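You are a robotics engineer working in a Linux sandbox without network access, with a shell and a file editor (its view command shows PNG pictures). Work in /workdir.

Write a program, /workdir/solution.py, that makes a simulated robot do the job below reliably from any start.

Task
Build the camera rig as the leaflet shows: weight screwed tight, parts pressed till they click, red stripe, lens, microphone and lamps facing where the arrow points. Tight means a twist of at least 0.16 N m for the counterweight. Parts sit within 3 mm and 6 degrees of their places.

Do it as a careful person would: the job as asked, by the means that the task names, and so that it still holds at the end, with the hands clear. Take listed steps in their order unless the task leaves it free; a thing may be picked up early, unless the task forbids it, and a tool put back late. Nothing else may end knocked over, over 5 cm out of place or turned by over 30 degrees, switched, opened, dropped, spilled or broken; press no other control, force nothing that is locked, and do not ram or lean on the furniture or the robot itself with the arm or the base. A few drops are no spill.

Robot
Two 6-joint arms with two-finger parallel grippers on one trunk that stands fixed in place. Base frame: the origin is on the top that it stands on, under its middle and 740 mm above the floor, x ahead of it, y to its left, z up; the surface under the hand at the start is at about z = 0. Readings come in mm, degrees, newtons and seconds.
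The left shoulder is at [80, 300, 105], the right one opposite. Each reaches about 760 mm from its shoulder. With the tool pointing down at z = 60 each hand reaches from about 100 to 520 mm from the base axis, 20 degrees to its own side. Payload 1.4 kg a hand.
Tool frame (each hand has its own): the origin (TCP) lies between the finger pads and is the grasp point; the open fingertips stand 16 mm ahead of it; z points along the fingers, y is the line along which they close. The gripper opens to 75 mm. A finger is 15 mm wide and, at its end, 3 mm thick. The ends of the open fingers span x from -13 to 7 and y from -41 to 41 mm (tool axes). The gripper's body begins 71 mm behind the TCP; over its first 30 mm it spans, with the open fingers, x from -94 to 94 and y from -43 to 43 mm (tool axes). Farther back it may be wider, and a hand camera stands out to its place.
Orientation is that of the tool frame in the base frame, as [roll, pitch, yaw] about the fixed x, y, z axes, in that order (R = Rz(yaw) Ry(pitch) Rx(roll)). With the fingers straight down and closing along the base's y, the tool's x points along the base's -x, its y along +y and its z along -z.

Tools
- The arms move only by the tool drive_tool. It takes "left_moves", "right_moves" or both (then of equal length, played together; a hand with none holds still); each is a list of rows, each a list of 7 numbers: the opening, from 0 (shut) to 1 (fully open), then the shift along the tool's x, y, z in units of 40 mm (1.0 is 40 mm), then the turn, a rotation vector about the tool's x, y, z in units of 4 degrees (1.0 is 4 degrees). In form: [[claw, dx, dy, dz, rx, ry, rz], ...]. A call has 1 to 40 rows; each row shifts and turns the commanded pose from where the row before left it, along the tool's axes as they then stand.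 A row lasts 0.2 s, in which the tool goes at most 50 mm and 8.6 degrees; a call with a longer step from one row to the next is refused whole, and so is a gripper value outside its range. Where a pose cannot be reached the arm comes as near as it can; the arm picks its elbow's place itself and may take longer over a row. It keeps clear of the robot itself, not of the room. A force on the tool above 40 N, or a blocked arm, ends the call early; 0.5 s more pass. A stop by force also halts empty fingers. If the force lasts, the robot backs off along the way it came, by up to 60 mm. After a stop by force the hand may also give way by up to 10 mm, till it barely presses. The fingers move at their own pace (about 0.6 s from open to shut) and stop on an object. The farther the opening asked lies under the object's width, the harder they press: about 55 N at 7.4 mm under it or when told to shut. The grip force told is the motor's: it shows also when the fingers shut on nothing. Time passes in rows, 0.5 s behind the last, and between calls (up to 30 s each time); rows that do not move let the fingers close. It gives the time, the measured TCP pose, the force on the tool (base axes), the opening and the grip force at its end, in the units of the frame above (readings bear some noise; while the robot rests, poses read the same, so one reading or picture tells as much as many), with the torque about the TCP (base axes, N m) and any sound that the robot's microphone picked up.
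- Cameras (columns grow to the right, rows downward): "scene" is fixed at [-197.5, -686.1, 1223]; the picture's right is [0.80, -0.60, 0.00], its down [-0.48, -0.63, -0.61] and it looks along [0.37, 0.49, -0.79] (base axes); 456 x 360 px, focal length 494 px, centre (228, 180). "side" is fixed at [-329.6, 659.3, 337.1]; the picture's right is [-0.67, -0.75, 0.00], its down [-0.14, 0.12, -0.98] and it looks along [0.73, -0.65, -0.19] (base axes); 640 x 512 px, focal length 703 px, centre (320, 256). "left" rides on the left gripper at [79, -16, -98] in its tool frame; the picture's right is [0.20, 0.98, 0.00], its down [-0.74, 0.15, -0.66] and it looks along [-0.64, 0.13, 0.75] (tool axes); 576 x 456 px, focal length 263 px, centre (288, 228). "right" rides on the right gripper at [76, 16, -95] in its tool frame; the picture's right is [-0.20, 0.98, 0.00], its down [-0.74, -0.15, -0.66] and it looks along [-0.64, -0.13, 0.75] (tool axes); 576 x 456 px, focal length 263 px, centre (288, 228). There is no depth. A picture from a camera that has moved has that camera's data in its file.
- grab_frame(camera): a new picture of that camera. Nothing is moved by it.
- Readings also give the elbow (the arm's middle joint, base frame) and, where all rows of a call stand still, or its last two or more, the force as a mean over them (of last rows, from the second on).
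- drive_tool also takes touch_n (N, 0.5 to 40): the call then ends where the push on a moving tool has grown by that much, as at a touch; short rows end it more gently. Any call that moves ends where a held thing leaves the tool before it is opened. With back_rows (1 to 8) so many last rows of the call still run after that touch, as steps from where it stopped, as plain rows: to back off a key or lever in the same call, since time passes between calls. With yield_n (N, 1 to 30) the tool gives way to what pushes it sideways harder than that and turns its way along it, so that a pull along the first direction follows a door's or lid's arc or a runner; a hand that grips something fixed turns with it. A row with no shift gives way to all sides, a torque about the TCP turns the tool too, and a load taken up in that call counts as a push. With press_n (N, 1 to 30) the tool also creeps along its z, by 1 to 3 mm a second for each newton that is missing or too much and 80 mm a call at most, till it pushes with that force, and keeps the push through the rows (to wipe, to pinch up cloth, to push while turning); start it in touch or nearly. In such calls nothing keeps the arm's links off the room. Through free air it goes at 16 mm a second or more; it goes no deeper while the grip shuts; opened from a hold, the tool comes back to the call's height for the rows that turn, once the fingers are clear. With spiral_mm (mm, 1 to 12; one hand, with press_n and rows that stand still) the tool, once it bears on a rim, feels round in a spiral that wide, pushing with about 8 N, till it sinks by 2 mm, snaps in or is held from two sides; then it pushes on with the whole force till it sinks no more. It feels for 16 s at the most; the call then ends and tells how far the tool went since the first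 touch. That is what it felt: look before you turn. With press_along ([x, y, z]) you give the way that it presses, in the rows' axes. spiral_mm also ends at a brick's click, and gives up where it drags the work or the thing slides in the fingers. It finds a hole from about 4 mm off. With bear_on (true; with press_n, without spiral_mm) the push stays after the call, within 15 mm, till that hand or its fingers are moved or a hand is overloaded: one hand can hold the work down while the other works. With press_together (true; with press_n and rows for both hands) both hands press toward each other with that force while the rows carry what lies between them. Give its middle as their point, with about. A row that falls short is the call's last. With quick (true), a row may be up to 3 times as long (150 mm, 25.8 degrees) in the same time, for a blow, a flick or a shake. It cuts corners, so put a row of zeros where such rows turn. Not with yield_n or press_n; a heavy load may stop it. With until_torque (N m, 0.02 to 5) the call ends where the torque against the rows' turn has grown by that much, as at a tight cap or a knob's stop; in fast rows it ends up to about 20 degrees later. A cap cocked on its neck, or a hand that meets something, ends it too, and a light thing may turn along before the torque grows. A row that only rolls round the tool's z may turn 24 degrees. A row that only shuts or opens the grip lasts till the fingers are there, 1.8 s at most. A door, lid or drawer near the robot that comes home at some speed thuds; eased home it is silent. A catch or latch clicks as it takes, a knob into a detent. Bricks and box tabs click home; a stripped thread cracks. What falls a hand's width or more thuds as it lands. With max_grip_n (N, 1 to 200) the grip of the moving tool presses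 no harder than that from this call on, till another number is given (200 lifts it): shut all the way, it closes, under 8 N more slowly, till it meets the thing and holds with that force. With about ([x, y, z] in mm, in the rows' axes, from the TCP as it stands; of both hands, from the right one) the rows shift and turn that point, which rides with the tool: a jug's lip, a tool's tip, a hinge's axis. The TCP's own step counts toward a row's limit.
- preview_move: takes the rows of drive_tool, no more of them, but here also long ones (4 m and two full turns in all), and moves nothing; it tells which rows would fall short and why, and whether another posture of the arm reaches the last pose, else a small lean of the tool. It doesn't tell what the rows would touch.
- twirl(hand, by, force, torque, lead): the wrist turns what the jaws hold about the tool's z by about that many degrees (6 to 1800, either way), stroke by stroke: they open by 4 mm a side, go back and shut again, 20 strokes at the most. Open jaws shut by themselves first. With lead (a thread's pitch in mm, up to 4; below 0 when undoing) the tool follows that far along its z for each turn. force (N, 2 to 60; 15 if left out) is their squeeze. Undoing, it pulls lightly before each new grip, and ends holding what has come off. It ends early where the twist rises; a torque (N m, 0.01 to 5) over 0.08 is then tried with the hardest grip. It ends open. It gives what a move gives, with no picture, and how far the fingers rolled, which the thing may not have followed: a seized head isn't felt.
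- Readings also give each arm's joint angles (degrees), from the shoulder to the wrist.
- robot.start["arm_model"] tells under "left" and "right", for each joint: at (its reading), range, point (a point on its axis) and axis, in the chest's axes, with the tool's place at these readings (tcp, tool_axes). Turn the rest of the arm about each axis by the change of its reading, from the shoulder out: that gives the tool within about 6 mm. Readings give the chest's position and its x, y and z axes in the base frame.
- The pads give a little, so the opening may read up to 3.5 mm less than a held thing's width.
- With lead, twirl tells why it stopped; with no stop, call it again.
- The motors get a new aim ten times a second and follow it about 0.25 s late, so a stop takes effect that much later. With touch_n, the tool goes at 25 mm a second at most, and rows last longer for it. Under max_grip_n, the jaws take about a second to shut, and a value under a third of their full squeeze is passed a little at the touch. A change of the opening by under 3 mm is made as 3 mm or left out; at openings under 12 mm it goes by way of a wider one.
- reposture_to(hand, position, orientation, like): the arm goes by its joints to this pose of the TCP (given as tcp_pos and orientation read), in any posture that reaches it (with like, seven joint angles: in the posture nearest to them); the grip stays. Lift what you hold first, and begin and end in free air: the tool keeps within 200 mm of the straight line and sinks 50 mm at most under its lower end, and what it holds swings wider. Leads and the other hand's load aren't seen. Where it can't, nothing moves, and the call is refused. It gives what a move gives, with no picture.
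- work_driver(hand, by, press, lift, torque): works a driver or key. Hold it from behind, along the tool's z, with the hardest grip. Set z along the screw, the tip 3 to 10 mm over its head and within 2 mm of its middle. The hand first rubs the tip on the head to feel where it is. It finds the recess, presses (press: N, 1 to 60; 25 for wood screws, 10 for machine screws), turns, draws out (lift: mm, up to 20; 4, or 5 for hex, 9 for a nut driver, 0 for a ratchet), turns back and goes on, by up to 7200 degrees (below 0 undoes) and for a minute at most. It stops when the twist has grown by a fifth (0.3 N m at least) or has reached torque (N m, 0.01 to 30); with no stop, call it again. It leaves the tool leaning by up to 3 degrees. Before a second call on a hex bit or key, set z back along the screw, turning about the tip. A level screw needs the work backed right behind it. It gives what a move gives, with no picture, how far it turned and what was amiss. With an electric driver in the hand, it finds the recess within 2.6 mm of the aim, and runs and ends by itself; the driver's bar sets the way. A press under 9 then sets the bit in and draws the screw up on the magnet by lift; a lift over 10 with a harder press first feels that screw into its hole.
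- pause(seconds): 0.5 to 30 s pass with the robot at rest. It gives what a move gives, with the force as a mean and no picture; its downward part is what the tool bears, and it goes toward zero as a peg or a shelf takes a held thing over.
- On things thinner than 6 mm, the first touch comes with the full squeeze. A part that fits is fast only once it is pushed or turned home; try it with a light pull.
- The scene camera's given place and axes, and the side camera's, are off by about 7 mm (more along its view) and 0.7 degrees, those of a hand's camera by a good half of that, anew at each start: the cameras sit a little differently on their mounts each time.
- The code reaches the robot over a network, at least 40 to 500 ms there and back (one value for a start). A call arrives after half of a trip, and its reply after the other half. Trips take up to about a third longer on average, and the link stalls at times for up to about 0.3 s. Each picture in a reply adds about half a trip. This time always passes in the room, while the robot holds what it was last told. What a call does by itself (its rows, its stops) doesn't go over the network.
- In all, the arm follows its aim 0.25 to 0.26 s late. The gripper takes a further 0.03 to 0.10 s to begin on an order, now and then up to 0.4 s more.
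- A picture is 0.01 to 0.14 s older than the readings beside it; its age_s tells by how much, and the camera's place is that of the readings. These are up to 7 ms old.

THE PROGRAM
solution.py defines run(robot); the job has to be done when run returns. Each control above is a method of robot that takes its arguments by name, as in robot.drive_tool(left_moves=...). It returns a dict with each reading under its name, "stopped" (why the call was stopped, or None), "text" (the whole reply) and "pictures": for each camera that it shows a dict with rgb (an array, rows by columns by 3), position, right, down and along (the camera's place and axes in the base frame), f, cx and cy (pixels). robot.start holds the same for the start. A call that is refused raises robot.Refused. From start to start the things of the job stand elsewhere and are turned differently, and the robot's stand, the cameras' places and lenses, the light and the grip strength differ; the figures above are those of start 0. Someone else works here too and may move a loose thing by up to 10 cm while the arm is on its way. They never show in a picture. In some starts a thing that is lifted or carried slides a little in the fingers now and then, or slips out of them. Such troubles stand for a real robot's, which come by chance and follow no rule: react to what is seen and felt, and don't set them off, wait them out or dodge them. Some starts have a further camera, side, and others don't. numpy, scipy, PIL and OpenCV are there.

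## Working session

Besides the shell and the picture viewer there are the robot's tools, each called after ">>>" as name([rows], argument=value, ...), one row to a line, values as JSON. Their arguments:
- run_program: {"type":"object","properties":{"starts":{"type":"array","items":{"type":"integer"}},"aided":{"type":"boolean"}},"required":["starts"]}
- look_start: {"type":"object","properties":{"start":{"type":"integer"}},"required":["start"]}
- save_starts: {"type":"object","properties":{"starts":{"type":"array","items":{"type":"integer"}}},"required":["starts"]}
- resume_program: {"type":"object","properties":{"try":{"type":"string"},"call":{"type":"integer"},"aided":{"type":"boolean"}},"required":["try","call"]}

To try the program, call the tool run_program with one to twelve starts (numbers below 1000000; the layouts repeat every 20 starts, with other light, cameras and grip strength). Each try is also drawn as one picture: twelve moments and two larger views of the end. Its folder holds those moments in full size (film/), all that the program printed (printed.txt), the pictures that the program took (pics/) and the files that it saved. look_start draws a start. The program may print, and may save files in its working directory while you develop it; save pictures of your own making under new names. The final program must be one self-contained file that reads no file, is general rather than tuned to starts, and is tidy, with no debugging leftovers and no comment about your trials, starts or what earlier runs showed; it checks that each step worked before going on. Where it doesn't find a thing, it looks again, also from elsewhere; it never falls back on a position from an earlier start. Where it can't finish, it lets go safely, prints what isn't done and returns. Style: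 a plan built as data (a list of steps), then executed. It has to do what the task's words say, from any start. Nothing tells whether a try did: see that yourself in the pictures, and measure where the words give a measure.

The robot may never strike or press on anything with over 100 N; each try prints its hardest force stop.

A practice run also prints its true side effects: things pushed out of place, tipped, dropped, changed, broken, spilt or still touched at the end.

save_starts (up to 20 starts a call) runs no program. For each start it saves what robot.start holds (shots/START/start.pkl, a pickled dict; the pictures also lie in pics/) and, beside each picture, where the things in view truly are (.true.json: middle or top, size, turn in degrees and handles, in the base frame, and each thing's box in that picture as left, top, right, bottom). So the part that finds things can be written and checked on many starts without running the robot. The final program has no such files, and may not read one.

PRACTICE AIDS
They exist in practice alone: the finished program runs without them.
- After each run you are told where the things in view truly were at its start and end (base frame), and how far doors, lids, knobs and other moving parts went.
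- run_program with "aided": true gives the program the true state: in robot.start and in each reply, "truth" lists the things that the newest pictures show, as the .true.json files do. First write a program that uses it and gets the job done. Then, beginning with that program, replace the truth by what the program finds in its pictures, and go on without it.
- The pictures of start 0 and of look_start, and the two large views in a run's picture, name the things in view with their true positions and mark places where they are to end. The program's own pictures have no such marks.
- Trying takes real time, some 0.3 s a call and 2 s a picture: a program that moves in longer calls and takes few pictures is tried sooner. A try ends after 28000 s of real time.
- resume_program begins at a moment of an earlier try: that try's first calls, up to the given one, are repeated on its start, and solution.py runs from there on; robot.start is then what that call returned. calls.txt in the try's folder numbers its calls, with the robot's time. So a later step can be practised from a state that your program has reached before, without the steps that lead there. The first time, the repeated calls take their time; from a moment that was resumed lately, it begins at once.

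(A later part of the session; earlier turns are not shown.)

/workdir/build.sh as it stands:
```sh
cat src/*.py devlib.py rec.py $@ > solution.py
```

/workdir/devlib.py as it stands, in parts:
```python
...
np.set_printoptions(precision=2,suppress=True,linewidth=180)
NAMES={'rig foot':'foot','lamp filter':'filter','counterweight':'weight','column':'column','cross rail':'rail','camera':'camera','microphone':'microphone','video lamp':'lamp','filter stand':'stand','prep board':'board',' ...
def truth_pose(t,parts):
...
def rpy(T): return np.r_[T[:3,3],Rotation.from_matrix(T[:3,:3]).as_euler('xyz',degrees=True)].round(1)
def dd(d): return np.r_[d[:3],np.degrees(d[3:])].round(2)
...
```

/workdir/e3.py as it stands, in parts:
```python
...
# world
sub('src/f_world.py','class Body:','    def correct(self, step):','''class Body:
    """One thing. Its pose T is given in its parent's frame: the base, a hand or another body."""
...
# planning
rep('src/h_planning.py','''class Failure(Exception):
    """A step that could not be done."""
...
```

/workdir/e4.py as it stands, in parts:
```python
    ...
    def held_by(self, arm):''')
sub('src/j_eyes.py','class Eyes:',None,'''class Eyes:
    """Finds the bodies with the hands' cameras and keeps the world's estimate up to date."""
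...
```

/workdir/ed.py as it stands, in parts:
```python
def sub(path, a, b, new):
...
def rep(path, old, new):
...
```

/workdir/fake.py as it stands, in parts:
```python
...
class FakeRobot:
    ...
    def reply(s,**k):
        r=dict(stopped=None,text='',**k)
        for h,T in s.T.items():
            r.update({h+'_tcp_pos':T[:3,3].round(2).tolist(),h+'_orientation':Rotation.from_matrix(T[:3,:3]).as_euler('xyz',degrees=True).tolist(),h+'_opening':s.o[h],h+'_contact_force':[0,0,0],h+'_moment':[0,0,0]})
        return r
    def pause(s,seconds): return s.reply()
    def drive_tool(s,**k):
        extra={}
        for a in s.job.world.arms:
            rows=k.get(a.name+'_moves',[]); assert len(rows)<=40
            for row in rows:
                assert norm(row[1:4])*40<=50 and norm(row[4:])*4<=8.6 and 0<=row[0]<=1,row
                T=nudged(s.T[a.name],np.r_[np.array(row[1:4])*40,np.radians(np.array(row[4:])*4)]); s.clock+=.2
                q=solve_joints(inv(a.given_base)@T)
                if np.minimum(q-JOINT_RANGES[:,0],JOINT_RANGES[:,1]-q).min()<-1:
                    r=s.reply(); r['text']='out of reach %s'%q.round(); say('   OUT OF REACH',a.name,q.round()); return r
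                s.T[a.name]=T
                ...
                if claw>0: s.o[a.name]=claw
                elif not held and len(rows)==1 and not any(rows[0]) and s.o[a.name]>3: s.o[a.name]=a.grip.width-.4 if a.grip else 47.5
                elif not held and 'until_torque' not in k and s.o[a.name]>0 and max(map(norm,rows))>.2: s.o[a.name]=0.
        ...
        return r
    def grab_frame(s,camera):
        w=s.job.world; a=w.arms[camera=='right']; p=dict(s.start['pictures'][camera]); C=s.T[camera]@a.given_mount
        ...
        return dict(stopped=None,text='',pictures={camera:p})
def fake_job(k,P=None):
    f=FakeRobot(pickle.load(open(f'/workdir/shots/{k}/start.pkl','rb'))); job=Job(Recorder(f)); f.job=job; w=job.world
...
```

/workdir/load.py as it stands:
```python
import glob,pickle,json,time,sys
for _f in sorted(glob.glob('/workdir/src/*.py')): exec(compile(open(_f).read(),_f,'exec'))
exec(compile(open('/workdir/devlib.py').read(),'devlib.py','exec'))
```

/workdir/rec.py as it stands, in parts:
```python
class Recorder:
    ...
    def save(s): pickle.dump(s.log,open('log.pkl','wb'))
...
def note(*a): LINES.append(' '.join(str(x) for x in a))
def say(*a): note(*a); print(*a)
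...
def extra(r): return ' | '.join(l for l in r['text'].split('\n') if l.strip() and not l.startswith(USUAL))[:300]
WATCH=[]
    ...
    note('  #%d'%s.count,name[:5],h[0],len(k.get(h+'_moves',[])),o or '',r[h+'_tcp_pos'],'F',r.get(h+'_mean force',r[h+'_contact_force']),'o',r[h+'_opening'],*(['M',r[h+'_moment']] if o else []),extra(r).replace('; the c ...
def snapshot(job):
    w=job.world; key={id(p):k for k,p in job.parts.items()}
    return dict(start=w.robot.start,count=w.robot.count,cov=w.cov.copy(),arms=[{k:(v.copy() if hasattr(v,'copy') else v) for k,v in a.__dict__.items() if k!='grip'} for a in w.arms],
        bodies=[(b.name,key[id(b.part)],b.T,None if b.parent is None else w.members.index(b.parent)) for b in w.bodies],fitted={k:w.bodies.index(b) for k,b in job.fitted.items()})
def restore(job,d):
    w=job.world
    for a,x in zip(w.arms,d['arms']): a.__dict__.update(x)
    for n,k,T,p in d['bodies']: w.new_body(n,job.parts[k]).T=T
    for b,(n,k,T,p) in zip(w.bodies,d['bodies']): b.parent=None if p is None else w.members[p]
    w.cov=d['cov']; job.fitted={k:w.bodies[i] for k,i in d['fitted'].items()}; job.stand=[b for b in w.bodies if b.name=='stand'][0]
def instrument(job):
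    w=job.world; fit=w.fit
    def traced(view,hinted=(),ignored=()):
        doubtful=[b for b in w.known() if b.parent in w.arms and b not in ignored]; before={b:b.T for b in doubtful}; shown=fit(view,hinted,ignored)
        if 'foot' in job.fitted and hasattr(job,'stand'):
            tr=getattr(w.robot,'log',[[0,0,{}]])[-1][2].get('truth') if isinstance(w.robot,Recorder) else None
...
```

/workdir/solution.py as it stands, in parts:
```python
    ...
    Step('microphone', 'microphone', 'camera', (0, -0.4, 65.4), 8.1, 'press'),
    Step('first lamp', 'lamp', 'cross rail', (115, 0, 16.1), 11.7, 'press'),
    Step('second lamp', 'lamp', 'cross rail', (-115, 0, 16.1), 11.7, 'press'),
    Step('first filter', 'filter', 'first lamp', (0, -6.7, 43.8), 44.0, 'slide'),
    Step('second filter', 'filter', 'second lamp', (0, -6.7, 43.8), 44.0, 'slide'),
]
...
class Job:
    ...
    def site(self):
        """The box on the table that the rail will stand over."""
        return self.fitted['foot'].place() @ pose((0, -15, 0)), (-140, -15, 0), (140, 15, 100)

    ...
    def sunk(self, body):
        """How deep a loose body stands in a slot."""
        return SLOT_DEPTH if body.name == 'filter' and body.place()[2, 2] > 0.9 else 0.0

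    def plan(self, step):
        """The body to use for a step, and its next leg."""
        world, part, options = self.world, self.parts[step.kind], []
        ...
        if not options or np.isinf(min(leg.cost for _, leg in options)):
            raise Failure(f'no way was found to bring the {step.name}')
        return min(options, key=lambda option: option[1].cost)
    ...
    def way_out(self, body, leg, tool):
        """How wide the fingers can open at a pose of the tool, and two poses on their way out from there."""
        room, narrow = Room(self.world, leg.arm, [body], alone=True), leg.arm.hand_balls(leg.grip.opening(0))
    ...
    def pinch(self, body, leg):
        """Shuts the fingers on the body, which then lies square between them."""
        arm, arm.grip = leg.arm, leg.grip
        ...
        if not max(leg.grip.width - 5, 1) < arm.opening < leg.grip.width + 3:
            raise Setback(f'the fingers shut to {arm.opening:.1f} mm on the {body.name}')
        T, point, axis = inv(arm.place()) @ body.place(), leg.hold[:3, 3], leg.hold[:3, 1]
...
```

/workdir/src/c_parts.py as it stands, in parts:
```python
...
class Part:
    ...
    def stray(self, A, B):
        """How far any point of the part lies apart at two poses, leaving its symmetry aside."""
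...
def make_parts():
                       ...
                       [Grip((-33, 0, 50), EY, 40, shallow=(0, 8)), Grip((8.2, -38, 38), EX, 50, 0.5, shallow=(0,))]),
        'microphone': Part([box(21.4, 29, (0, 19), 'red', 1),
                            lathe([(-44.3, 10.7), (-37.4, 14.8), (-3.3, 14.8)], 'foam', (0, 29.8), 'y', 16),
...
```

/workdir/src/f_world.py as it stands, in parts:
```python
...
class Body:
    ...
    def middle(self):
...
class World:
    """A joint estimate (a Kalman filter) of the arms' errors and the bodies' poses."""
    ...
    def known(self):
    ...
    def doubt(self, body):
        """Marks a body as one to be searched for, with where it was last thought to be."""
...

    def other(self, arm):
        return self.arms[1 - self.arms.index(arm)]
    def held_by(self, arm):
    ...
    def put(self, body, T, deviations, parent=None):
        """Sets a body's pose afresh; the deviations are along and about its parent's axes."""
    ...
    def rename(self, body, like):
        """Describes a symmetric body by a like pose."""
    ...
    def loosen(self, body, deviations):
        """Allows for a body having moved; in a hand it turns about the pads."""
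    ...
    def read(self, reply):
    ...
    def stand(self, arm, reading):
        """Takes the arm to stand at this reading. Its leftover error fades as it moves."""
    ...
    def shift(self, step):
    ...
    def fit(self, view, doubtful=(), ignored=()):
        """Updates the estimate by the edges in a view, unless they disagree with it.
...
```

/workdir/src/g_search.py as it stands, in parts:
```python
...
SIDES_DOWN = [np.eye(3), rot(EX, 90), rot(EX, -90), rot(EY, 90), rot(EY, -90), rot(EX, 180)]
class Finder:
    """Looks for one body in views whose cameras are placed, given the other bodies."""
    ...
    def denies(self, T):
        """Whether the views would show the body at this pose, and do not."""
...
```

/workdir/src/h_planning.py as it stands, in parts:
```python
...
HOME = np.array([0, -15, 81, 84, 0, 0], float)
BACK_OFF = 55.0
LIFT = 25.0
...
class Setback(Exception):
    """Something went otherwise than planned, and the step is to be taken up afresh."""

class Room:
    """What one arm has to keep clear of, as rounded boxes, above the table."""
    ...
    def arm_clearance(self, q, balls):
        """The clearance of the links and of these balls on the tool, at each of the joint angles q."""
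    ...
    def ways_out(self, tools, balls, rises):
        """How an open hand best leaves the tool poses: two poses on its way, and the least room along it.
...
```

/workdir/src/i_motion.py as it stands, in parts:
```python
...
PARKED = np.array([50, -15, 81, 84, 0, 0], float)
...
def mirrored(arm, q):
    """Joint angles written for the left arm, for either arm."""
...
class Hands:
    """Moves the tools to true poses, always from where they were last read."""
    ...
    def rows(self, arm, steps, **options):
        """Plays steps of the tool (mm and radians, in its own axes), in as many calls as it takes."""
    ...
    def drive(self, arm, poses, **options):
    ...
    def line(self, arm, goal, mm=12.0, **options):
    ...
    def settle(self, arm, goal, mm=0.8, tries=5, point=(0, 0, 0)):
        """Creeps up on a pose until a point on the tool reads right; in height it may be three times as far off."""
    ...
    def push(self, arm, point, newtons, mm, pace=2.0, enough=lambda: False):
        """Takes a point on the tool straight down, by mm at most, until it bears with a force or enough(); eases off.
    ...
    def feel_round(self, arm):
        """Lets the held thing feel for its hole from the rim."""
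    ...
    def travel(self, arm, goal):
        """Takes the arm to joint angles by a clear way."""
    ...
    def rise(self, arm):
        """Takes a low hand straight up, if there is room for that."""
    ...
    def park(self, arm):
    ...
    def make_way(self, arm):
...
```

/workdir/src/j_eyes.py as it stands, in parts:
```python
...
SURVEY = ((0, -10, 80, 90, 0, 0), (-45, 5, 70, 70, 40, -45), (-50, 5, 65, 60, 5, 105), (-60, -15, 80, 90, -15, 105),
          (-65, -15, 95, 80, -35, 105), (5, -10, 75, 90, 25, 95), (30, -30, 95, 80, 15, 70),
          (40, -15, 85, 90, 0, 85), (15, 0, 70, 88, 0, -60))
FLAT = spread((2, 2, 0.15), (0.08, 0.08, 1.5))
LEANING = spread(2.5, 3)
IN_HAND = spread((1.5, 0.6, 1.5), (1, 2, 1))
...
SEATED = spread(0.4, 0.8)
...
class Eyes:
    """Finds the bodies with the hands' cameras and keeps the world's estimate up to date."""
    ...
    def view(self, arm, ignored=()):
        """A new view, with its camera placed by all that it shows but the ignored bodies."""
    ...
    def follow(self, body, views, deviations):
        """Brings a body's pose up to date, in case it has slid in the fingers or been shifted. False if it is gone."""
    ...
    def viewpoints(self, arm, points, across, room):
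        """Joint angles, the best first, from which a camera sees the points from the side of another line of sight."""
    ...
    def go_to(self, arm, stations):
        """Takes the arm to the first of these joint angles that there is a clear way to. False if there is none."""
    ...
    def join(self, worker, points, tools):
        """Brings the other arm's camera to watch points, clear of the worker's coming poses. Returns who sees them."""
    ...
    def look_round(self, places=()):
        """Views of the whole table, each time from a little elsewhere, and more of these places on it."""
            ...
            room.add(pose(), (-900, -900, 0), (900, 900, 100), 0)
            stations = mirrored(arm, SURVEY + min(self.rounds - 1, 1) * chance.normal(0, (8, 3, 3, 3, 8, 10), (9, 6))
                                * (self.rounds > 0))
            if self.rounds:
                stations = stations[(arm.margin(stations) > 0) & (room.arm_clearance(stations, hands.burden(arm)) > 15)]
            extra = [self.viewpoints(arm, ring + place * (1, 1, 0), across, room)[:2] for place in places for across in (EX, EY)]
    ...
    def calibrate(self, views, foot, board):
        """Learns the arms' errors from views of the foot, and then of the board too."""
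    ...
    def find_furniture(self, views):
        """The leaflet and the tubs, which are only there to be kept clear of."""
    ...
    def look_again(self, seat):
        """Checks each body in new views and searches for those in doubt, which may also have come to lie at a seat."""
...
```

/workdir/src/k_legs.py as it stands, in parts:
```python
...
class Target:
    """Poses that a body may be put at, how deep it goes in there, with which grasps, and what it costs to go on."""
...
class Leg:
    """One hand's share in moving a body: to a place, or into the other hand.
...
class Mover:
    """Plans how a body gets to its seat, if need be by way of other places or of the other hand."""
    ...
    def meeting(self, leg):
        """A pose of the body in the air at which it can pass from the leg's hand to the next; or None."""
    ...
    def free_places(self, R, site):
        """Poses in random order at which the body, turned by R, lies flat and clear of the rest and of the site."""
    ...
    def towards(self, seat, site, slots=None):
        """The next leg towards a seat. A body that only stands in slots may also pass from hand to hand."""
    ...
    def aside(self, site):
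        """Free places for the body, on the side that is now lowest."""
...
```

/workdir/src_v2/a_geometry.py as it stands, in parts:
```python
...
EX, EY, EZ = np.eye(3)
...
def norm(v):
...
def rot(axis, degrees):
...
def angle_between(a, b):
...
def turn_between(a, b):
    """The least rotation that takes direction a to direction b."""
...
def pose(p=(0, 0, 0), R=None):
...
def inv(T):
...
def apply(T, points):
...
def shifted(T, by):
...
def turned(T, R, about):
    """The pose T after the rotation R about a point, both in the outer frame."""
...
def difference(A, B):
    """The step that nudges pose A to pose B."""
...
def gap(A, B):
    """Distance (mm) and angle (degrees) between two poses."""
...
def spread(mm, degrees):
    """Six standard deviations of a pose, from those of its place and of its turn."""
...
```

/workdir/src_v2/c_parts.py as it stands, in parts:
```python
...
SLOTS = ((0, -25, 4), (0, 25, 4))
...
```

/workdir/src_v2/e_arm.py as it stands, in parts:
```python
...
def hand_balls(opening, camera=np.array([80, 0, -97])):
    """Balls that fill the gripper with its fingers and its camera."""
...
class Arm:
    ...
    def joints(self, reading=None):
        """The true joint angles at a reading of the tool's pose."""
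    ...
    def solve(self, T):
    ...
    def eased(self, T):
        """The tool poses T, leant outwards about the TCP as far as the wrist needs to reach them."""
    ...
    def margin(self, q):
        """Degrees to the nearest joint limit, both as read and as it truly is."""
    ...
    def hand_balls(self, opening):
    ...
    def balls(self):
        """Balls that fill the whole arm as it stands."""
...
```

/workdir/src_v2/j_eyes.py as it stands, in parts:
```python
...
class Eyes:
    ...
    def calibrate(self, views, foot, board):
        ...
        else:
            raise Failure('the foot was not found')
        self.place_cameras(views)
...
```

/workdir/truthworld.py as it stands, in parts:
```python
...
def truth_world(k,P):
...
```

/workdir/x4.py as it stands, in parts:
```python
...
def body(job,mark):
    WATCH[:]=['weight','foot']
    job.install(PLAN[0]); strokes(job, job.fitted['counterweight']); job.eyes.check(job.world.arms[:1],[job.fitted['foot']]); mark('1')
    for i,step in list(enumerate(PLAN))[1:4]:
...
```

```bash
cd /workdir && cat > e5.py <<'E'
from ed import *
sub('src/j_eyes.py',"            stations = mirrored(arm, SURVEY +","                stations = stations[(arm.margin",'''            stations = mirrored(arm, SURVEY)
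            if self.rounds:
                stations += chance.normal(0, (6, 2, 2, 2, 6, 8), stations.shape)
''')
E
python3 e5.py
cat > src/l_job.py <<'E'


# ---------------------------------------------------------------- handling parts

SLOT_DEPTH = 12.0


class Handling:
    """Takes, carries, hands over and puts down bodies."""

    def __init__(self, robot):
        self.world, self.parts = World(robot), make_parts()
        self.hands = Hands(robot, self.world)
        self.eyes = Eyes(self.world, self.hands, self.parts)
        self.foot, self.board, self.stand = [self.new_body(kind) for kind in ('foot', 'board', 'stand')]
        self.shunned = []

    def new_body(self, kind):
        return self.world.new_body(kind, self.parts[kind])

    def sunk(self, body):
        """How deep a loose body stands in a slot."""
        return SLOT_DEPTH if body.name == 'filter' and not body.held and body.place()[2, 2] > 0.9 else 0.0

    def mover(self, body):
        return Mover(self.world, body, self.sunk(body), self.shunned)

    def way_out(self, body, leg, tool):
        """How wide the fingers can open at a pose of the tool, and two poses on their way out from there."""
        room, narrow = Room(self.world, leg.arm, [body], alone=True), leg.arm.hand_balls(leg.grip.opening(0))
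        stages, clear = room.ways_out(tool[None], narrow, leg.rises)
        return leg.grip.opening(min(clear[0] + 2, room.arm_clearance(leg.arm.solve(tool[None]), narrow)[0])), stages[:, 0]

    def back_off(self, body, leg):
        """Opens the fingers and takes the hand away from the body."""
        opening, stages = self.way_out(body, leg, leg.arm.place())
        self.hands.grip(leg.arm, opening)
        self.hands.line(leg.arm, stages[0], 7)
        self.hands.line(leg.arm, stages[1])

    def reach(self, body, leg):
        """Brings the open hand round the body, looking on the way. False if the body has moved too far for that."""
        arm, hands, planned = leg.arm, self.hands, body.place()
        arm.claw, stages = self.way_out(body, leg, planned @ leg.take)
        near, far = inv(planned) @ stages
        hands.travel(arm, arm.solve(planned @ far))
        self.eyes.check([arm], [body])
        if body.part.stray(planned, body.place()) > 8:
            return False
        hands.line(arm, body.place() @ near)
        hands.settle(arm, body.place() @ near, 2, 1)
        hands.settle(arm, body.place() @ leg.take, 1.2, 3)
        return True

    def pinch(self, body, leg):
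        """Shuts the fingers on the body, which then lies square between them."""
        arm, arm.grip = leg.arm, leg.grip
        self.hands.grip(arm, 0, max_grip_n=200)
        if not max(leg.grip.width - 5, 1) < arm.opening < leg.grip.width + 3:
            missed = Setback(f'the fingers shut to {arm.opening:.1f} mm on the {body.name}')
            self.shunned.append((arm, leg.grip))
            self.world.doubt(body)
            self.back_off(body, leg)
            raise missed
        T, point, axis = inv(arm.place()) @ body.place(), leg.hold[:3, 3], leg.hold[:3, 1]
        T = turned(T, turn_between(T[:3, :3] @ axis, EY), apply(T, point))
        self.world.put(body, shifted(T, -apply(T, point)[1] * EY), IN_HAND, arm)

    def lift(self, body, depth):
        """Draws a held body straight up out of that depth, and clear."""
        arm, start = body.parent, body.parent.place()
        if depth:
            self.hands.shift(arm, (depth + 2) * EZ)
        self.hands.line(arm, arm.eased(shifted(start, (depth + LIFT) * EZ)), 8)
        self.eyes.check([arm], [body])

    def take(self, body, leg):
        depth = self.sunk(body)
        self.hands.make_way(leg.arm)
        if self.reach(body, leg):
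            self.pinch(body, leg)
            self.lift(body, depth)

    def hand_over(self, body, leg):
        giver, place = leg.arm, self.mover(body).meeting(leg)
        if place is None:
            raise Setback(f'there is no room to hand the {body.name} over')
        self.hands.make_way(giver)
        self.hands.travel(giver, giver.solve(place @ leg.hold))
        if self.reach(body, leg.next):
            self.pinch(body, leg.next)
            self.hands.grip(giver, leg.grip.opening(6))
            self.hands.line(giver, giver.place() @ pose(-BACK_OFF * EZ))
            self.hands.park(giver)
            self.eyes.check([leg.next.arm], [body])

    def hover(self, body, base, T, height):
        """The tool's pose that has the held body at a height over the pose T on a base."""
        return shifted(base.place() @ T, height * EZ) @ inv(body.T)

    def height(self, body, base, T):
        return (inv(base.place() @ T) @ body.place())[2, 3]

    def line_up(self, body, leg, base, T, depth):
        """Carries the held body to just over a place on a base and lines it up by the sight of both hands.

        Returns the arms that watch, or nothing if the body has slid too far in the fingers on the way."""
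        arm, hands, root = leg.arm, self.hands, self.stand if base is self.stand else self.foot
        hands.make_way(arm)
        hands.travel(arm, arm.solve(arm.eased(self.hover(body, base, T, depth + LIFT))))
        points = body.part.skin.points[::3]
        points = apply(base.place() @ T, points[points[:, 2] < 45] * (0.5, 1, 1) + (0, 0, depth))
        tool = self.hover(body, base, T, 0)
        arms = self.eyes.join(arm, points, [tool, self.way_out(body, leg, tool)[1][1]])
        self.eyes.check(arms, [root, body])
        if max(gap(inv(body.T), leg.hold)) > 5 or gap(tool, self.hover(body, base, T, 0))[0] > 12:
            return None
        for _ in range(3):
            hands.settle(arm, self.hover(body, base, T, depth + 4), 1.5, 3, body.T[:3, 3])
            self.eyes.check(arms, [body])
            if gap(arm.place(), self.hover(body, base, T, depth + 4))[0] < 3:
                return arms
        return None

    def enter(self, body, base, T, depth):
        """Gets a lined up body over the rim of its peg or slot: straight down, or else by feeling round."""
        arm, hands = body.parent, self.hands
        hands.settle(arm, self.hover(body, base, T, depth + 2), 0.7, 6, body.T[:3, 3])
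        hands.shift(arm, (depth - 7 - self.height(body, base, T)) * EZ, 1.5)
        if self.height(body, base, T) > depth - 5 and not self.world.clicked():
            hands.shift(arm, 2 * EZ)
            hands.feel_round(arm)

    def slide_in(self, body, base, T, depth):
        """Lets a lined up filter down into a slot, to its bottom."""
        self.enter(body, base, T, depth)
        self.hands.push(body.parent, body.place()[:3, 3], 10, self.height(body, base, T) + 5, 3)
        if self.height(body, base, T) > 4:
            self.withdraw(body, base, T, depth, 'did not go into its slot')

    def withdraw(self, body, base, T, depth, why):
        self.shunned.append((body.parent, body.parent.grip))
        self.lift(body, max(depth - self.height(body, base, T), 0))
        raise Miss(f'the {body.name} {why}')

    def let_go(self, body, leg, base, T):
        self.world.put(body, T, SEATED if base else FLAT, base)
        self.back_off(body, leg)

    def put_down(self, body, leg):
        arm, hands = leg.arm, self.hands
        if body.name == 'filter' and leg.place[2, 2] > 0.9:
            T = inv(self.stand.place()) @ leg.place
            if not self.line_up(body, leg, self.stand, T, SLOT_DEPTH):
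                return
            self.slide_in(body, self.stand, T, SLOT_DEPTH)
            self.let_go(body, leg, self.stand, T)
        else:
            hands.make_way(arm)
            hands.travel(arm, arm.solve(arm.eased(shifted(leg.place, LIFT * EZ) @ inv(body.T))))
            self.eyes.check([arm], [body])
            if max(gap(inv(body.T), leg.hold)) > 5:
                return
            hands.settle(arm, shifted(leg.place, 5 * EZ) @ inv(body.T), 2, 2, body.T[:3, 3])
            hands.shift(arm, (leg.place[2, 3] - 2.5 - body.place()[2, 3]) * EZ, 2)
            self.let_go(body, leg, None, leg.place)
        self.eyes.check([arm], [body])


# ---------------------------------------------------------------- the job


class Step:
    """One line of the plan. A part goes onto an earlier one, at a seat in that one's frame, this deep."""

    def __init__(self, action, name, kind=None, onto=None, seat=(0, 0, 0), depth=0.0):
        self.action, self.name, self.kind, self.onto = action, name, kind, onto
        self.seat, self.depth = pose(seat), depth


PLAN = [
    Step('find', 'parts'),
    Step('mount', 'counterweight', 'weight', 'foot', (0, 62, 23), 8.0),
    Step('tighten', 'counterweight', 'weight', 'foot', (0, 62, 17)),
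    Step('press', 'column', 'column', 'foot', (0, -15, 17), 18.3),
    Step('press', 'cross rail', 'rail', 'column', (0, 0, 99.7), 10.0),
    Step('press', 'camera', 'camera', 'cross rail', (0, 0, 16.1), 8.4),
    Step('press', 'microphone', 'microphone', 'camera', (0, -0.4, 65.4), 8.1),
    Step('press', 'first lamp', 'lamp', 'cross rail', (115, 0, 16.1), 11.7),
    Step('press', 'second lamp', 'lamp', 'cross rail', (-115, 0, 16.1), 11.7),
    Step('slide', 'first filter', 'filter', 'first lamp', (0, -6.7, 43.8), 44.0),
    Step('slide', 'second filter', 'filter', 'second lamp', (0, -6.7, 43.8), 44.0),
    Step('inspect', 'rig'),
]
TRIES = 7
THREAD_PITCH = 1.5


class Job(Handling):
    """Carries out the plan. Each action is a method that takes its step, and raises a setback if it did not work."""

    def __init__(self, robot):
        super().__init__(robot)
        self.fitted, self.done = {'foot': self.foot}, []

    def todo(self):
        return [step for step in PLAN if step not in self.done]

    def loose(self):
        return [body for body in self.world.bodies if len(body.part.grasps) and body not in self.fitted.values()]

    def site(self):
        """The box on the table that the rail will stand over."""
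        return self.foot.place() @ pose((0, -15, 0)), (-140, -15, 0), (140, 15, 100)

    def seat(self, step):
        return self.fitted[step.onto].place() @ step.seat

    def find(self, step):
        world, eyes = self.world, self.eyes
        for arm in world.arms if not eyes.rounds else ():
            self.hands.follow(arm, [arm.joints(), HOME, mirrored(arm, PARKED)])
        views = eyes.look_round()
        eyes.calibrate(views, self.foot, self.board)
        if not self.foot.found:
            raise Miss('the foot and its board were not found')
        for slot in SLOTS:
            world.put(self.new_body('filter'), pose(slot), spread((1.5, 1.5, 0.3), 1), self.stand)
        eyes.find(self.stand, views)
        eyes.find_furniture(views)
        for kind in ('column', 'rail', 'camera', 'lamp', 'lamp', 'microphone', 'weight'):
            eyes.find(self.new_body(kind), views)
        for body in self.loose():
            if not body.found:
                world.doubt(body)

    def tidying(self, step):
        """A body that is in the hand or on the site for no reason, with a leg that puts it aside; or None."""
        others = [body for body in self.loose() if body.found and body.name not in (step.kind, 'filter')]
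        if step.kind == 'rail' and not any(map(self.world.held_by, self.world.arms)):
            T, low, high = self.site()
            points = [apply(inv(T) @ body.place(), body.part.balls[:, :3]) for body in others]
            others = [body for body, p in zip(others, points) if np.maximum(low - p, p - high)[:, :2].max(1).min() < 12]
        else:
            others = [body for body in others if body.held]
        for body in others:
            mover = self.mover(body)
            leg = mover.leg(mover.aside(self.site()))
            if np.isfinite(leg.cost):
                return body, leg
        return None

    def next_leg(self, step):
        """The body to use for a step, and its next leg."""
        bodies, options = [body for body in self.loose() if body.name == step.kind], []
        for body in [body for body in bodies if body.held] or [body for body in bodies if body.found]:
            slots = None
            if step.kind == 'filter':
                places = [self.stand.place() @ pose(slot) for slot in SLOTS if self.stand.found]
                others = [other.place()[:3, 3] for other in bodies if other is not body and other.found]
                slots = Target([T for T in places if all(norm(T[:3, 3] - p) > 10 for p in others)], SLOT_DEPTH)
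            options.append((body, self.mover(body).towards(Target([self.seat(step)], step.depth), self.site(), slots)))
        if not options or np.isinf(min(leg.cost for _, leg in options)):
            for body in bodies:
                self.world.doubt(body)
            raise Setback(f'no way was found to bring the {step.name}' if options else f'the {step.name} was not found')
        return min(options, key=lambda option: option[1].cost)

    def fetch(self, step, rim=0.0):
        """Brings a step's part to just over its seat and the rim there. Returns it, its last leg and who watches."""
        for _ in range(16):
            body, leg = self.tidying(step) or self.next_leg(step)
            self.world.rename(body, leg.like)
            if body.parent is not leg.arm:
                self.take(body, leg)
            elif leg.next:
                self.hand_over(body, leg)
            elif not leg.last:
                self.put_down(body, leg)
            else:
                arms = self.line_up(body, leg, self.fitted[step.onto], step.seat, step.depth + rim)
                if arms:
                    self.world.heard = ''
                    return body, leg, arms
        raise Setback(f'the {step.name} could not be brought to its seat')

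    def leave(self, step, body, leg, arms):
        """Lets go of a part at its seat, and sees that it stays there."""
        base = self.fitted[step.onto]
        self.world.loosen(self.foot, FLAT / 2)
        self.let_go(body, leg, base, step.seat)
        views = self.eyes.check(arms, [self.foot])
        if step.action != 'press' and not (self.eyes.follow(body, views, LEANING) and body.part.stray(body.T, step.seat) < 5):
            self.world.put(body, body.place(), LEANING)
            self.world.doubt(body)
            raise Setback(f'the {step.name} did not stay at its seat')
        self.world.put(body, step.seat, SEATED, base)
        self.fitted[step.name] = body

    def mount(self, step):
        """Sets the counterweight onto its stud, down to where the thread begins."""
        body, leg, arms = self.fetch(step)
        self.enter(body, self.foot, step.seat, step.depth)
        if self.height(body, self.foot, step.seat) > step.depth - 5:
            self.withdraw(body, self.foot, step.seat, step.depth, 'did not go over its stud')
        self.leave(step, body, leg, arms)

    def longest_stroke(self, body):
        """The leg whose hand can turn the counterweight farthest, and its poses on the way in the weight's frame."""
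        grasp = np.argmin(body.part.grasps[:, 2, 2] + 0.01 * body.part.costs)
        turns, best = np.array([pose(R=rot(EZ, -yaw)) @ body.part.grasps[grasp] for yaw in range(0, 720, 6)]), (None, [])
        for arm in self.world.arms:
            tools = arm.eased(body.place() @ turns)
            q = arm.solve(tools)
            room = Room(self.world, arm, [body], alone=True).arm_clearance(q, arm.hand_balls(60))
            runs, count = ndimage.label((arm.margin(q) > 2) & (tools[:, 2, 2] < -0.998) & (room > 2))
            best = max([best] + [(arm, turns[runs == k + 1]) for k in range(count)], key=lambda run: len(run[1]))
        arm, turns = best
        if len(turns) < 6:
            raise Setback('there is no room to turn the counterweight')
        return Leg(0, arm, body.part, grasp, np.eye(4), turns[0]), turns[:40]

    def resists(self, arm):
        """Whether the gripped counterweight withstands a short, firm turn."""
        for _ in range(4):
            start = arm.place()
            reply = self.hands.line(arm, turned(start, rot(EZ, -1.5), start[:3, 3]))
            note('   TEST', round(np.degrees(difference(start, arm.place())[5]), 2), reply[f'{arm.name}_moment'], reply[f'{arm.name}_grip_force'])
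            if reply[f'{arm.name}_moment'][2] > 0.38:
                return True
        return False

    def tighten(self, step):
        """Screws the counterweight down, stroke by stroke."""
        body, hands = self.fitted[step.name], self.hands
        leg, turns = self.longest_stroke(body)
        arm, tight, rolled = leg.arm, False, 0
        hands.make_way(arm)
        if not self.reach(body, leg):
            raise Setback('the counterweight has moved')
        while not tight and rolled < 2400:
            hands.grip(arm, 0)
            if abs(arm.opening - leg.grip.width) > 3:
                break
            hands.drive(arm, arm.eased(shifted(body.place(), -EZ) @ turns[:-1]), until_torque=0.4)
            tight = self.resists(arm)
            reached = int(np.argmin([gap(arm.place(), T)[1] for T in body.place() @ turns]))
            rolled += 6 * max(reached, 5)
            body.T[2, 3] = max(body.T[2, 3] - THREAD_PITCH * reached / 60, step.seat[2, 3])
            hands.grip(arm, 60)
            if not tight:
                hands.drive(arm, arm.eased(body.place() @ turns[reached::-1]))
                hands.settle(arm, arm.eased(body.place() @ turns[0]), 1.5, 2)
        self.back_off(body, leg)
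        self.world.loosen(self.foot, FLAT)
        self.eyes.check([arm], [self.foot])
        if not tight:
            self.world.doubt(body)
            raise Setback('the counterweight did not get tight')
        self.world.put(body, step.seat, SEATED, self.foot)

    def press(self, step):
        body, leg, arms = self.fetch(step)
        base = self.fitted[step.onto]
        self.enter(body, base, step.seat, step.depth)
        self.hands.push(leg.arm, self.seat(step)[:3, 3], 34, self.height(body, base, step.seat) + 12, enough=self.world.clicked)
        if not self.world.clicked():
            self.withdraw(body, base, step.seat, step.depth, 'did not click')
        self.leave(step, body, leg, arms)

    def slide(self, step):
        body, leg, arms = self.fetch(step, 8)
        self.slide_in(body, self.fitted[step.onto], step.seat, step.depth)
        self.leave(step, body, leg, arms)

    def inspect(self, step):
        """Looks the rig over from both sides, and takes the hands clear."""
        world, views = self.world, []
        points = np.array([body.middle() for body in self.fitted.values()])
        for arm in world.arms:
            self.hands.make_way(arm)
            if self.eyes.go_to(arm, self.eyes.viewpoints(arm, points, EY, Room(world, arm))[:9:3]):
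                views.append(self.eyes.view(arm))
            self.hands.park(arm)
        for name, body in self.fitted.items():
            if Finder(world, views, body).denies(body.place()):
                world.doubt(body)
                raise Setback(f'the {name} was not seen at its seat')

    def recover(self):
        """Finds everything afresh, and takes up again the steps of parts that have come off."""
        steps = [step for step in self.todo() if step.onto in self.fitted]
        for arm in self.world.arms:
            self.hands.rise(arm)
        self.eyes.look_again(lambda body: self.seat(steps[0]) if steps and steps[0].kind == body.name and self.foot.found else None)
        for name, body in list(self.fitted.items()):
            if body.parent is None and body is not self.foot:
                del self.fitted[name]
                self.done = [step for step in self.done if step.name != name]
        if not self.foot.found:
            raise Setback('the foot was not found')

    def retire(self):
        """Puts down whatever is held and takes the hands clear."""
        for arm in self.world.arms:
            for _ in range(3):
                try:
                    body = self.world.held_by(arm)
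                    if body:
                        mover = self.mover(body)
                        leg = min((mover.leg(Target(mover.free_places(R, self.site()))) for R in SIDES_DOWN), key=lambda leg: leg.cost)
                        if np.isfinite(leg.cost):
                            self.world.rename(body, leg.like)
                            self.put_down(body, leg)
                    self.hands.rise(arm)
                    self.hands.park(arm)
                except Setback as setback:
                    print(f'While leaving off: {setback}.')

    def work(self):
        setbacks, unsure = [], False
        while self.todo() and setbacks.count(self.todo()[0]) < TRIES:
            try:
                if unsure or self.world.doubted:
                    self.recover()
                step, unsure = self.todo()[0], False
                getattr(self, step.action)(step)
                self.done.append(step)
            except (Setback, self.world.robot.Refused) as setback:
                print(f'Setback: {setback}.')
                setbacks.append(self.todo()[0])
                unsure = bool(self.done) and not isinstance(setback, Miss)
        self.retire()
        for step in self.todo():
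            print(f'Not done: {step.action} the {step.name}.')


def run(robot):
    Job(robot).work()
E
cat > e6.py <<'E'
from ed import *
rep('src/h_planning.py','''class Room:''','''class Miss(Setback):
    """A setback that has left everything where it is known to be."""


class Room:''')
rep('src/f_world.py','''    def other(self, arm):''','''    def clicked(self):
        return 'snap' in self.heard or 'click' in self.heard

    def other(self, arm):''')
sub('rec.py','def snapshot(job):','def instrument(job):','''def snapshot(job):
    w=job.world; key={id(p):k for k,p in job.parts.items()}
    def grip(a):
        return next(((k,p.grips.index(a.grip)) for k,p in job.parts.items() if a.grip in p.grips),None)
    return dict(start=w.robot.start,count=w.robot.count,cov=w.cov.copy(),arms=[{k:(v.copy() if hasattr(v,'copy') else v) for k,v in a.__dict__.items() if k!='grip'} for a in w.arms],
        grips=[grip(a) for a in w.arms],done=[PLAN.index(s) for s in job.done],rounds=job.eyes.rounds,doubted={w.bodies.index(b):T for b,T in w.doubted.items()},
        bodies=[(b.name,key[id(b.part)],None if b.T is None else b.T.copy(),None if b.parent is None else w.members.index(b.parent)) for b in w.bodies],fitted={k:w.bodies.index(b) for k,b in job.fitted.items()})
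def restore(job,d):
    w=job.world; w.bodies=[]; w.members=w.members[:2]; w.cov=w.cov[:72,:72]
    for a,x,g in zip(w.arms,d['arms'],d.get('grips',[None]*2)): a.__dict__.update(x); a.grip=g and job.parts[g[0]].grips[g[1]]
    for n,k,T,p in d['bodies']: w.new_body(n,job.parts[k]).T=T
    for b,(n,k,T,p) in zip(w.bodies,d['bodies']): b.parent=None if p is None else w.members[p]
    w.cov=d['cov']; job.fitted={k:w.bodies[i] for k,i in d['fitted'].items()}; job.foot,job.board,job.stand=w.bodies[:3]
    job.done=[PLAN[i] for i in d.get('done',[0])]; job.eyes.rounds=d.get('rounds',1); w.doubted={w.bodies[i]:T for i,T in d.get('doubted',{}).items()}
''')
sub('rec.py','def instrument(job):',None,'''def instrument(job,marks=True):
    w=job.world; fit=w.fit
    def traced(view,hinted=(),ignored=()):
        doubtful=[b for b in w.known() if b.held and b not in ignored]; before={b:b.T for b in doubtful}; shown=fit(view,hinted,ignored)
        if job.done: note('  #%d look'%w.robot.count,view.arm.name[0],' '.join('%s:%.0f/%.2f'%(b.name[:4],*v) for b,v in shown.items() if v[0]>8),*['| d%s %s'%(b.name[:4],dd(difference(before[b],b.T)).round(1).tolist()) for b in doubtful])
        return shown
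    w.fit=traced
    check=job.eyes.check
    def traced_check(arms,bodies,*a,**k):
        before={b:b.T for b in bodies}; d=snapshot(job); d.pop('start'); CHECKS.append((d,[w.arms.index(a) for a in arms],[w.bodies.index(b) for b in bodies]))
        try: return check(arms,bodies,*a,**k)
        finally:
            tr=w.robot.log[-1][2].get('truth') or []
            for b in bodies:
                c=[t for t in tr if NAMES.get(t['name'])==b.name]; t=min(c,key=lambda t:norm(b.middle()-t['centre'])) if c else None
                note('     CHECK',b.name,'moved',dd(difference(before[b],b.T)).round(1).tolist(),'est',np.r_[b.middle(),rpy(b.place())[3:]].round(1).tolist(),*(['true',t['centre'],'y',t['yaw'],'t',t['tilt']] if t else []))
    job.eyes.check=traced_check
    enter=job.enter
    def traced_enter(body,base,T,depth):
        enter(body,base,T,depth); note('     ENTERED',dd(difference(base.place()@T,body.place())).round(1).tolist(),'of',depth)
    job.enter=traced_enter
    def wrap(name,after=None):
        f=getattr(job,name)
        def g(*a):
            if a and isinstance(a[0],Step): WATCH[:]=[a[0].kind,'foot']; note('STEP',a[0].action,a[0].name,'#%d'%w.robot.count)
            elif a:
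                leg=a[1]; WATCH[0:1]=[a[0].name]
                note(' LEG',name,a[0].name,leg.arm.name,'grip',list(dict.fromkeys(a[0].part.grips)).index(leg.grip),'tilt %.0f cost %.1f'%(angle_between(leg.hold[:3,2],-EZ),leg.cost),'last'*leg.last,'#%d'%w.robot.count)
            else: note('RECOVER #%d'%w.robot.count,[b.name for b in w.doubted])
            try: r=f(*a)
            except Exception as e:
                if not a or isinstance(a[0],Step): note('SETBACK #%d'%w.robot.count,repr(e))
                raise
            if name in('find','recover'): note('WORLD',' '.join('%s%s'%(b.name[:4],np.r_[b.middle(),rpy(b.place())[3:]].round().astype(int).tolist() if b.found else '?') for b in w.bodies))
            if marks and (not a or isinstance(a[0],Step)):
                d=snapshot(job); d['done']+=[PLAN.index(s) for s in a]; pickle.dump(d,open('ck_%d.pkl'%w.robot.count,'wb')); note('CHECKPOINT #%d'%w.robot.count)
            return r
        setattr(job,name,g)
    for name in ('find','mount','tighten','press','slide','inspect','take','put_down','hand_over','line_up','recover'): wrap(name)
def dev_run(robot,body=Job.work,checkpoint=None):
    import traceback
    d=pickle.load(open(checkpoint,'rb')) if checkpoint else None; t0=time.time()
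    robot=Recorder(robot,*((d['start'],d['count']) if d else ())); job=Job(robot)
    if d: restore(job,d); job.world.read(robot.pause(seconds=0.5))
    instrument(job)
    try: body(job)
    except Exception: say(traceback.format_exc()[-900:])
    say('calls',robot.count,'cpu %.0f wall %.0f'%(time.process_time(),time.time()-t0))
    pickle.dump(CHECKS,open('checks.pkl','wb')); robot.save(); open('trace.txt','w').write('\\n'.join(LINES)+'\\n')
''')
sub('fake.py','def fake_job(k',None,'''def fake_job(k):
    f=FakeRobot(pickle.load(open(f'/workdir/shots/{k}/start.pkl','rb'))); job=Job(Recorder(f)); f.job=job; w=job.world
    B=truth_world(k,job.parts).bodies
    for b in B:
        w.put(getattr(job,b.name) if b.name in('foot','board','stand') else w.new_body(b.name,b.part),b.T,FLAT/3)
    for b in w.bodies:
        if b.name=='filter' and job.stand.found: w.put(b,inv(job.stand.T)@b.T,FLAT/3,job.stand)
    w.cov[:72,:72]*=0.01; job.done=PLAN[:1]; job.eyes.rounds=1
    for a in w.arms: a.claw=0; job.hands.follow(a,[a.joints(),HOME,mirrored(a,PARKED)])
    instrument(job,False); return job,f
''')
sub('fake.py',"                elif not held and len(rows)==1","    def grab_frame",'''                elif not held and len(rows)==1 and not any(rows[0]) and s.o[a.name]>3: s.o[a.name]=a.grip.width-.4 if 'max_grip_n' in k else 47.5
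                elif not held and s.o[a.name]!=47.5 and max(map(norm,rows))>.2: s.o[a.name]=0.
                if len(rows)==2 and rows[0]==rows[1] and any(rows[0][1:]): extra['heard']='snap'
        s.clock+=.7
        r=s.reply(**extra)
        if 'until_torque' in k: s.n=getattr(s,'n',0)+1
        if getattr(s,'n',0)>5: r['left_moment']=r['right_moment']=[0,0,.5]
        return r
''')
rep('fake.py',"h+'_moment':[0,0,0]","h+'_moment':[0,0,0],h+'_grip_force':0")
E
python3 e6.py
cat > t23.py <<'E'
from fake import *
for k in map(int,sys.argv[1:]):
    LINES.clear(); job,f=fake_job(k); t=time.time()
    try: job.work()
    finally: open('v/trace%d.txt'%k,'w').write('\n'.join(LINES))
    print(k,job.world.robot.count,round(f.clock),round(time.time()-t))
E
python3 t23.py 1; grep -E "^STEP|LEG|SETB|RECOV|OUT OF" v/trace1.txt
```

```text
STEP mount counterweight #2
 LEG take weight right grip 0 tilt 30 cost 2.5 last #2
 LEG line_up weight right grip 0 tilt 30 cost 1.1 last #9
STEP tighten counterweight #22
SETBACK #31 NameError("name 'note' is not defined")Traceback (most recent call last):
  File "/workdir/t23.py", line 4, in <module>
    try: job.work()
         ~~~~~~~~^^
  File "/workdir/src/l_job.py", line 427, in work
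    getattr(self, step.action)(step)
    ~~~~~~~~~~~~~~~~~~~~~~~~~~^^^^^^
  File "<string>", line 73, in g
  File "/workdir/src/l_job.py", line 346, in tighten
    tight = self.resists(arm)
  File "/workdir/src/l_job.py", line 328, in resists
    note('   TEST', round(np.degrees(difference(start, arm.place())[5]), 2), reply[f'{arm.name}_moment'], reply[f'{arm.name}_grip_force'])
    ^^^^
NameError: name 'note' is not defined. Did you mean: 'None'?
```

```bash
cd /workdir && echo "exec(compile(open('/workdir/rec.py').read(),'rec.py','exec'))" >> load.py && sed -i "/exec(open('\/workdir\/rec.py')/d" fake.py rp.py && python3 t23.py 1; grep -E "^STEP|LEG|SETB|RECOV|OUT OF" v/trace1.txt
```

```text
Setback: the first filter was not seen at its seat.
1 378 807 156
STEP mount counterweight #2
 LEG take weight right grip 0 tilt 30 cost 2.5 last #2
 LEG line_up weight right grip 0 tilt 30 cost 1.1 last #9
STEP tighten counterweight #22
STEP press column #76
 LEG take column left grip 0 tilt 30 cost 1.7 last #76
 LEG line_up column left grip 0 tilt 30 cost 0.9 last #83
STEP press cross rail #98
 LEG take rail left grip 0 tilt 30 cost 3.0 last #98
 LEG line_up rail left grip 0 tilt 30 cost 1.3 last #106
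STEP press camera #121
 LEG take camera left grip 0 tilt 15 cost 3.6 last #121
 LEG line_up camera left grip 0 tilt 15 cost 2.6 last #129
STEP press microphone #146
 LEG take microphone left grip 0 tilt 30 cost 5.5 last #146
 LEG line_up microphone left grip 0 tilt 29 cost 3.0 last #154
STEP press first lamp #169
 LEG take lamp right grip 0 tilt 30 cost 2.2 last #169
 LEG line_up lamp right grip 0 tilt 30 cost 1.5 last #178
STEP press second lamp #194
 LEG take lamp right grip 0 tilt 0 cost 6.7  #194
 LEG put_down lamp right grip 0 tilt 0 cost 5.9  #202
 LEG take lamp left grip 0 tilt 45 cost 3.4 last #210
 LEG line_up lamp left grip 0 tilt 45 cost 2.2 last #220
STEP slide first filter #237
 LEG take filter right grip 0 tilt 45 cost 4.2 last #237
 LEG line_up filter right grip 0 tilt 45 cost 2.7 last #247
STEP slide second filter #277
 LEG take filter right grip 4 tilt 45 cost 10.1  #277
 LEG hand_over filter right grip 4 tilt 45 cost 7.3  #287
 LEG line_up filter left grip 1 tilt 68 cost 1.9 last #297
STEP inspect rig #326
SETBACK #334 Setback('the first filter was not seen at its seat')
RECOVER #334 ['filter']
STEP inspect rig #368
```

```bash
cd /workdir && echo "def run(robot): dev_run(robot)" > x6.py && bash build.sh x6.py && python3 -c "import ast;ast.parse(open('solution.py').read())"
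```

```text
(no output)
```

>>> run_program(starts=[1,2], aided=true)

```text
start 1: the program ran to its end; ended at 19 s after 1 calls; force stops 0; side effects: none; picture: runs/014_start1/film.png
truly, at the start (base frame, mm): rig foot middle [318.0, 30.0, 28.0], turned -90.0 degrees; lamp filter middle [273.0, -260.0, 49.0], turned -90.0 degrees; lamp filter middle [323.0, -260.0, 49.0], turned -90.0 degrees; counterweight middle [297.0, -137.0, 26.0], turned -16.0 degrees; column middle [268.0, 170.0, 65.0], turned -90.0 degrees; cross rail middle [465.0, 30.0, 24.0], turned -90.0 degrees; camera middle [270.0, 262.0, 47.0], turned 16.0 degrees; microphone middle [455.0, 319.0, 33.0], turned 24.0 degrees; video lamp middle [391.0, -220.0, 58.0], turned 176.0 degrees; video lamp middle [438.0, -300.0, 58.0], turned -86.0 degrees; filter stand middle [298.0, -260.0, 18.0], turned -90.0 degrees; green napkin middle [434.0, -478.0, 20.0], its own corners [[363.0, -566.0, 6.0], [509.0, -558.0, 6.0], [512.0, -422.0, 7.0], [354.0, -428.0, 5.0]], 27% lying open; camera rig leaflet middle [627.0, 259.0, 133.0], turned -90.0 degrees; napkin tub middle [433.0, -545.0, 30.0], turned -90.0 degrees; prep board middle [353.0, 30.0, 5.0], turned -90.0 degrees; towel tub middle [433.0, 575.0, 30.0], turned -90.0 degrees
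truly, at the end (base frame, mm): rig foot middle [318.0, 30.0, 28.0], turned -90.0 degrees; lamp filter middle [273.0, -260.0, 49.0], turned -90.0 degrees; lamp filter middle [323.0, -260.0, 49.0], turned -90.0 degrees; counterweight middle [297.0, -137.0, 26.0], turned -16.0 degrees; column middle [268.0, 170.0, 65.0], turned -90.0 degrees; cross rail middle [465.0, 30.0, 24.0], turned -90.0 degrees; camera middle [270.0, 262.0, 47.0], turned 16.0 degrees; microphone middle [455.0, 319.0, 33.0], turned 24.0 degrees; video lamp middle [391.0, -220.0, 58.0], turned 176.0 degrees; video lamp middle [438.0, -300.0, 58.0], turned -86.0 degrees; filter stand middle [298.0, -260.0, 18.0], turned -90.0 degrees; green napkin middle [434.0, -478.0, 20.0], its own corners [[363.0, -566.0, 6.0], [509.0, -558.0, 6.0], [512.0, -422.0, 7.0], [354.0, -428.0, 5.0]], 27% lying open; napkin tub middle [433.0, -545.0, 30.0], turned -90.0 degrees; orange t-shirt middle [641.0, -125.0, 40.0], its own corners (two of the hem, then the upper outer ends) [[661.0, -75.0, 5.0], [657.0, -140.0, 6.0], [662.0, -210.0, 5.0], [600.0, -59.0, 5.0]], the middle of its top edge [649.0, -177.0, 52.0], 17% lying open; blue tea towel middle [437.0, 577.0, 20.0], its own corners [[512.0, 485.0, 12.0], [474.0, 681.0, 5.0], [358.0, 675.0, 22.0], [354.0, 484.0, 44.0]], 25% lying open; towel tub middle [433.0, 575.0, 30.0], turned -90.0 degrees
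)),o or '',r[h+'_tcp_pos'],'F',r.get(h+'_mean force',r[h+'_contact_force']),'o',r[h+'_opening'],*(['M',r[h+'_moment']] if o else []),extra(r).replace('; the commanded pose is now the measured one','').replace('stopped in row','STOP'),watch(r,h))
                                                                                                                                                                                                                                                                                                        ~~~~~^^^^^
  File "solution.py", line 2487, in watch
    t=min(c,key=lambda t:norm(np.subtract(t['centre'],r[h+'_tcp_pos']))); out+=' {%s %d %d %d y%d t%d}'%(n[:4],*t['centre'],t['yaw'],t['tilt'])
                                                                                                         ~^^^^
TypeError: 'NoneType' object is not subscriptable

calls 1 cpu 16 wall 31

start 2: the program ran to its end; ended at 20 s after 1 calls; force stops 0; side effects: none; picture: runs/014_start2/film.png
truly, at the start (base frame, mm): rig foot middle [322.0, -54.0, 28.0], turned -89.0 degrees; lamp filter middle [280.0, -345.0, 49.0], turned -89.0 degrees; lamp filter middle [330.0, -344.0, 49.0], turned -89.0 degrees; counterweight middle [248.0, -234.0, 26.0], turned -117.0 degrees; column middle [270.0, 85.0, 65.0], turned -89.0 degrees; cross rail middle [469.0, -53.0, 24.0], turned -89.0 degrees; camera middle [223.0, 190.0, 47.0], turned 145.0 degrees; microphone middle [467.0, 249.0, 33.0], turned 26.0 degrees; video lamp middle [387.0, -346.0, 58.0], turned -71.0 degrees; video lamp middle [506.0, -303.0, 58.0], turned -74.0 degrees; filter stand middle [305.0, -344.0, 18.0], turned -89.0 degrees; towel tub middle [433.0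, 475.0, 30.0], turned -90.0 degrees; blue tea towel middle [437.0, 477.0, 20.0], its own corners [[512.0, 385.0, 12.0], [474.0, 581.0, 5.0], [358.0, 575.0, 22.0], [354.0, 384.0, 44.0]], 25% lying open; camera rig leaflet middle [623.0, 160.0, 133.0], turned -90.0 degrees; orange t-shirt middle [641.0, -225.0, 40.0], its own corners (two of the hem, then the upper outer ends) [[661.0, -175.0, 5.0], [657.0, -240.0, 6.0], [662.0, -310.0, 5.0], [600.0, -159.0, 5.0]], the middle of its top edge [649.0, -277.0, 52.0], 17% lying open; prep board middle [357.0, -54.0, 5.0], turned -89.0 degrees
truly, at the end (base frame, mm): rig foot middle [322.0, -54.0, 28.0], turned -89.0 degrees; lamp filter middle [280.0, -345.0, 49.0], turned -89.0 degrees; lamp filter middle [330.0, -344.0, 49.0], turned -89.0 degrees; counterweight middle [248.0, -234.0, 26.0], turned -117.0 degrees; column middle [270.0, 85.0, 65.0], turned -89.0 degrees; cross rail middle [469.0, -53.0, 24.0], turned -89.0 degrees; camera middle [223.0, 190.0, 47.0], turned 145.0 degrees; microphone middle [467.0, 249.0, 33.0], turned 26.0 degrees; video lamp middle [387.0, -346.0, 58.0], turned -71.0 degrees; video lamp middle [506.0, -303.0, 58.0], turned -74.0 degrees; filter stand middle [305.0, -344.0, 18.0], turned -89.0 degrees; orange t-shirt middle [641.0, -225.0, 40.0], its own corners (two of the hem, then the upper outer ends) [[661.0, -175.0, 5.0], [657.0, -240.0, 6.0], [662.0, -310.0, 5.0], [600.0, -159.0, 5.0]], the middle of its top edge [649.0, -277.0, 52.0], 17% lying open; prep board middle [357.0, -54.0, 5.0], turned -89.0 degrees; laundry tub middle [646.0, -225.0, 35.0], turned -90.0 degrees; blue tea towel middle [437.0, 477.0, 20.0], its own corners [[512.0, 385.0, 12.0], [474.0, 581.0, 5.0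], [358.0, 575.0, 22.0], [354.0, 384.0, 44.0]], 25% lying open; towel tub middle [433.0, 475.0, 30.0], turned -90.0 degrees
)),o or '',r[h+'_tcp_pos'],'F',r.get(h+'_mean force',r[h+'_contact_force']),'o',r[h+'_opening'],*(['M',r[h+'_moment']] if o else []),extra(r).replace('; the commanded pose is now the measured one','').replace('stopped in row','STOP'),watch(r,h))
                                                                                                                                                                                                                                                                                                        ~~~~~^^^^^
  File "solution.py", line 2487, in watch
    t=min(c,key=lambda t:norm(np.subtract(t['centre'],r[h+'_tcp_pos']))); out+=' {%s %d %d %d y%d t%d}'%(n[:4],*t['centre'],t['yaw'],t['tilt'])
                                                                                                         ~^^^^
TypeError: 'NoneType' object is not subscriptable

calls 1 cpu 16 wall 33
```

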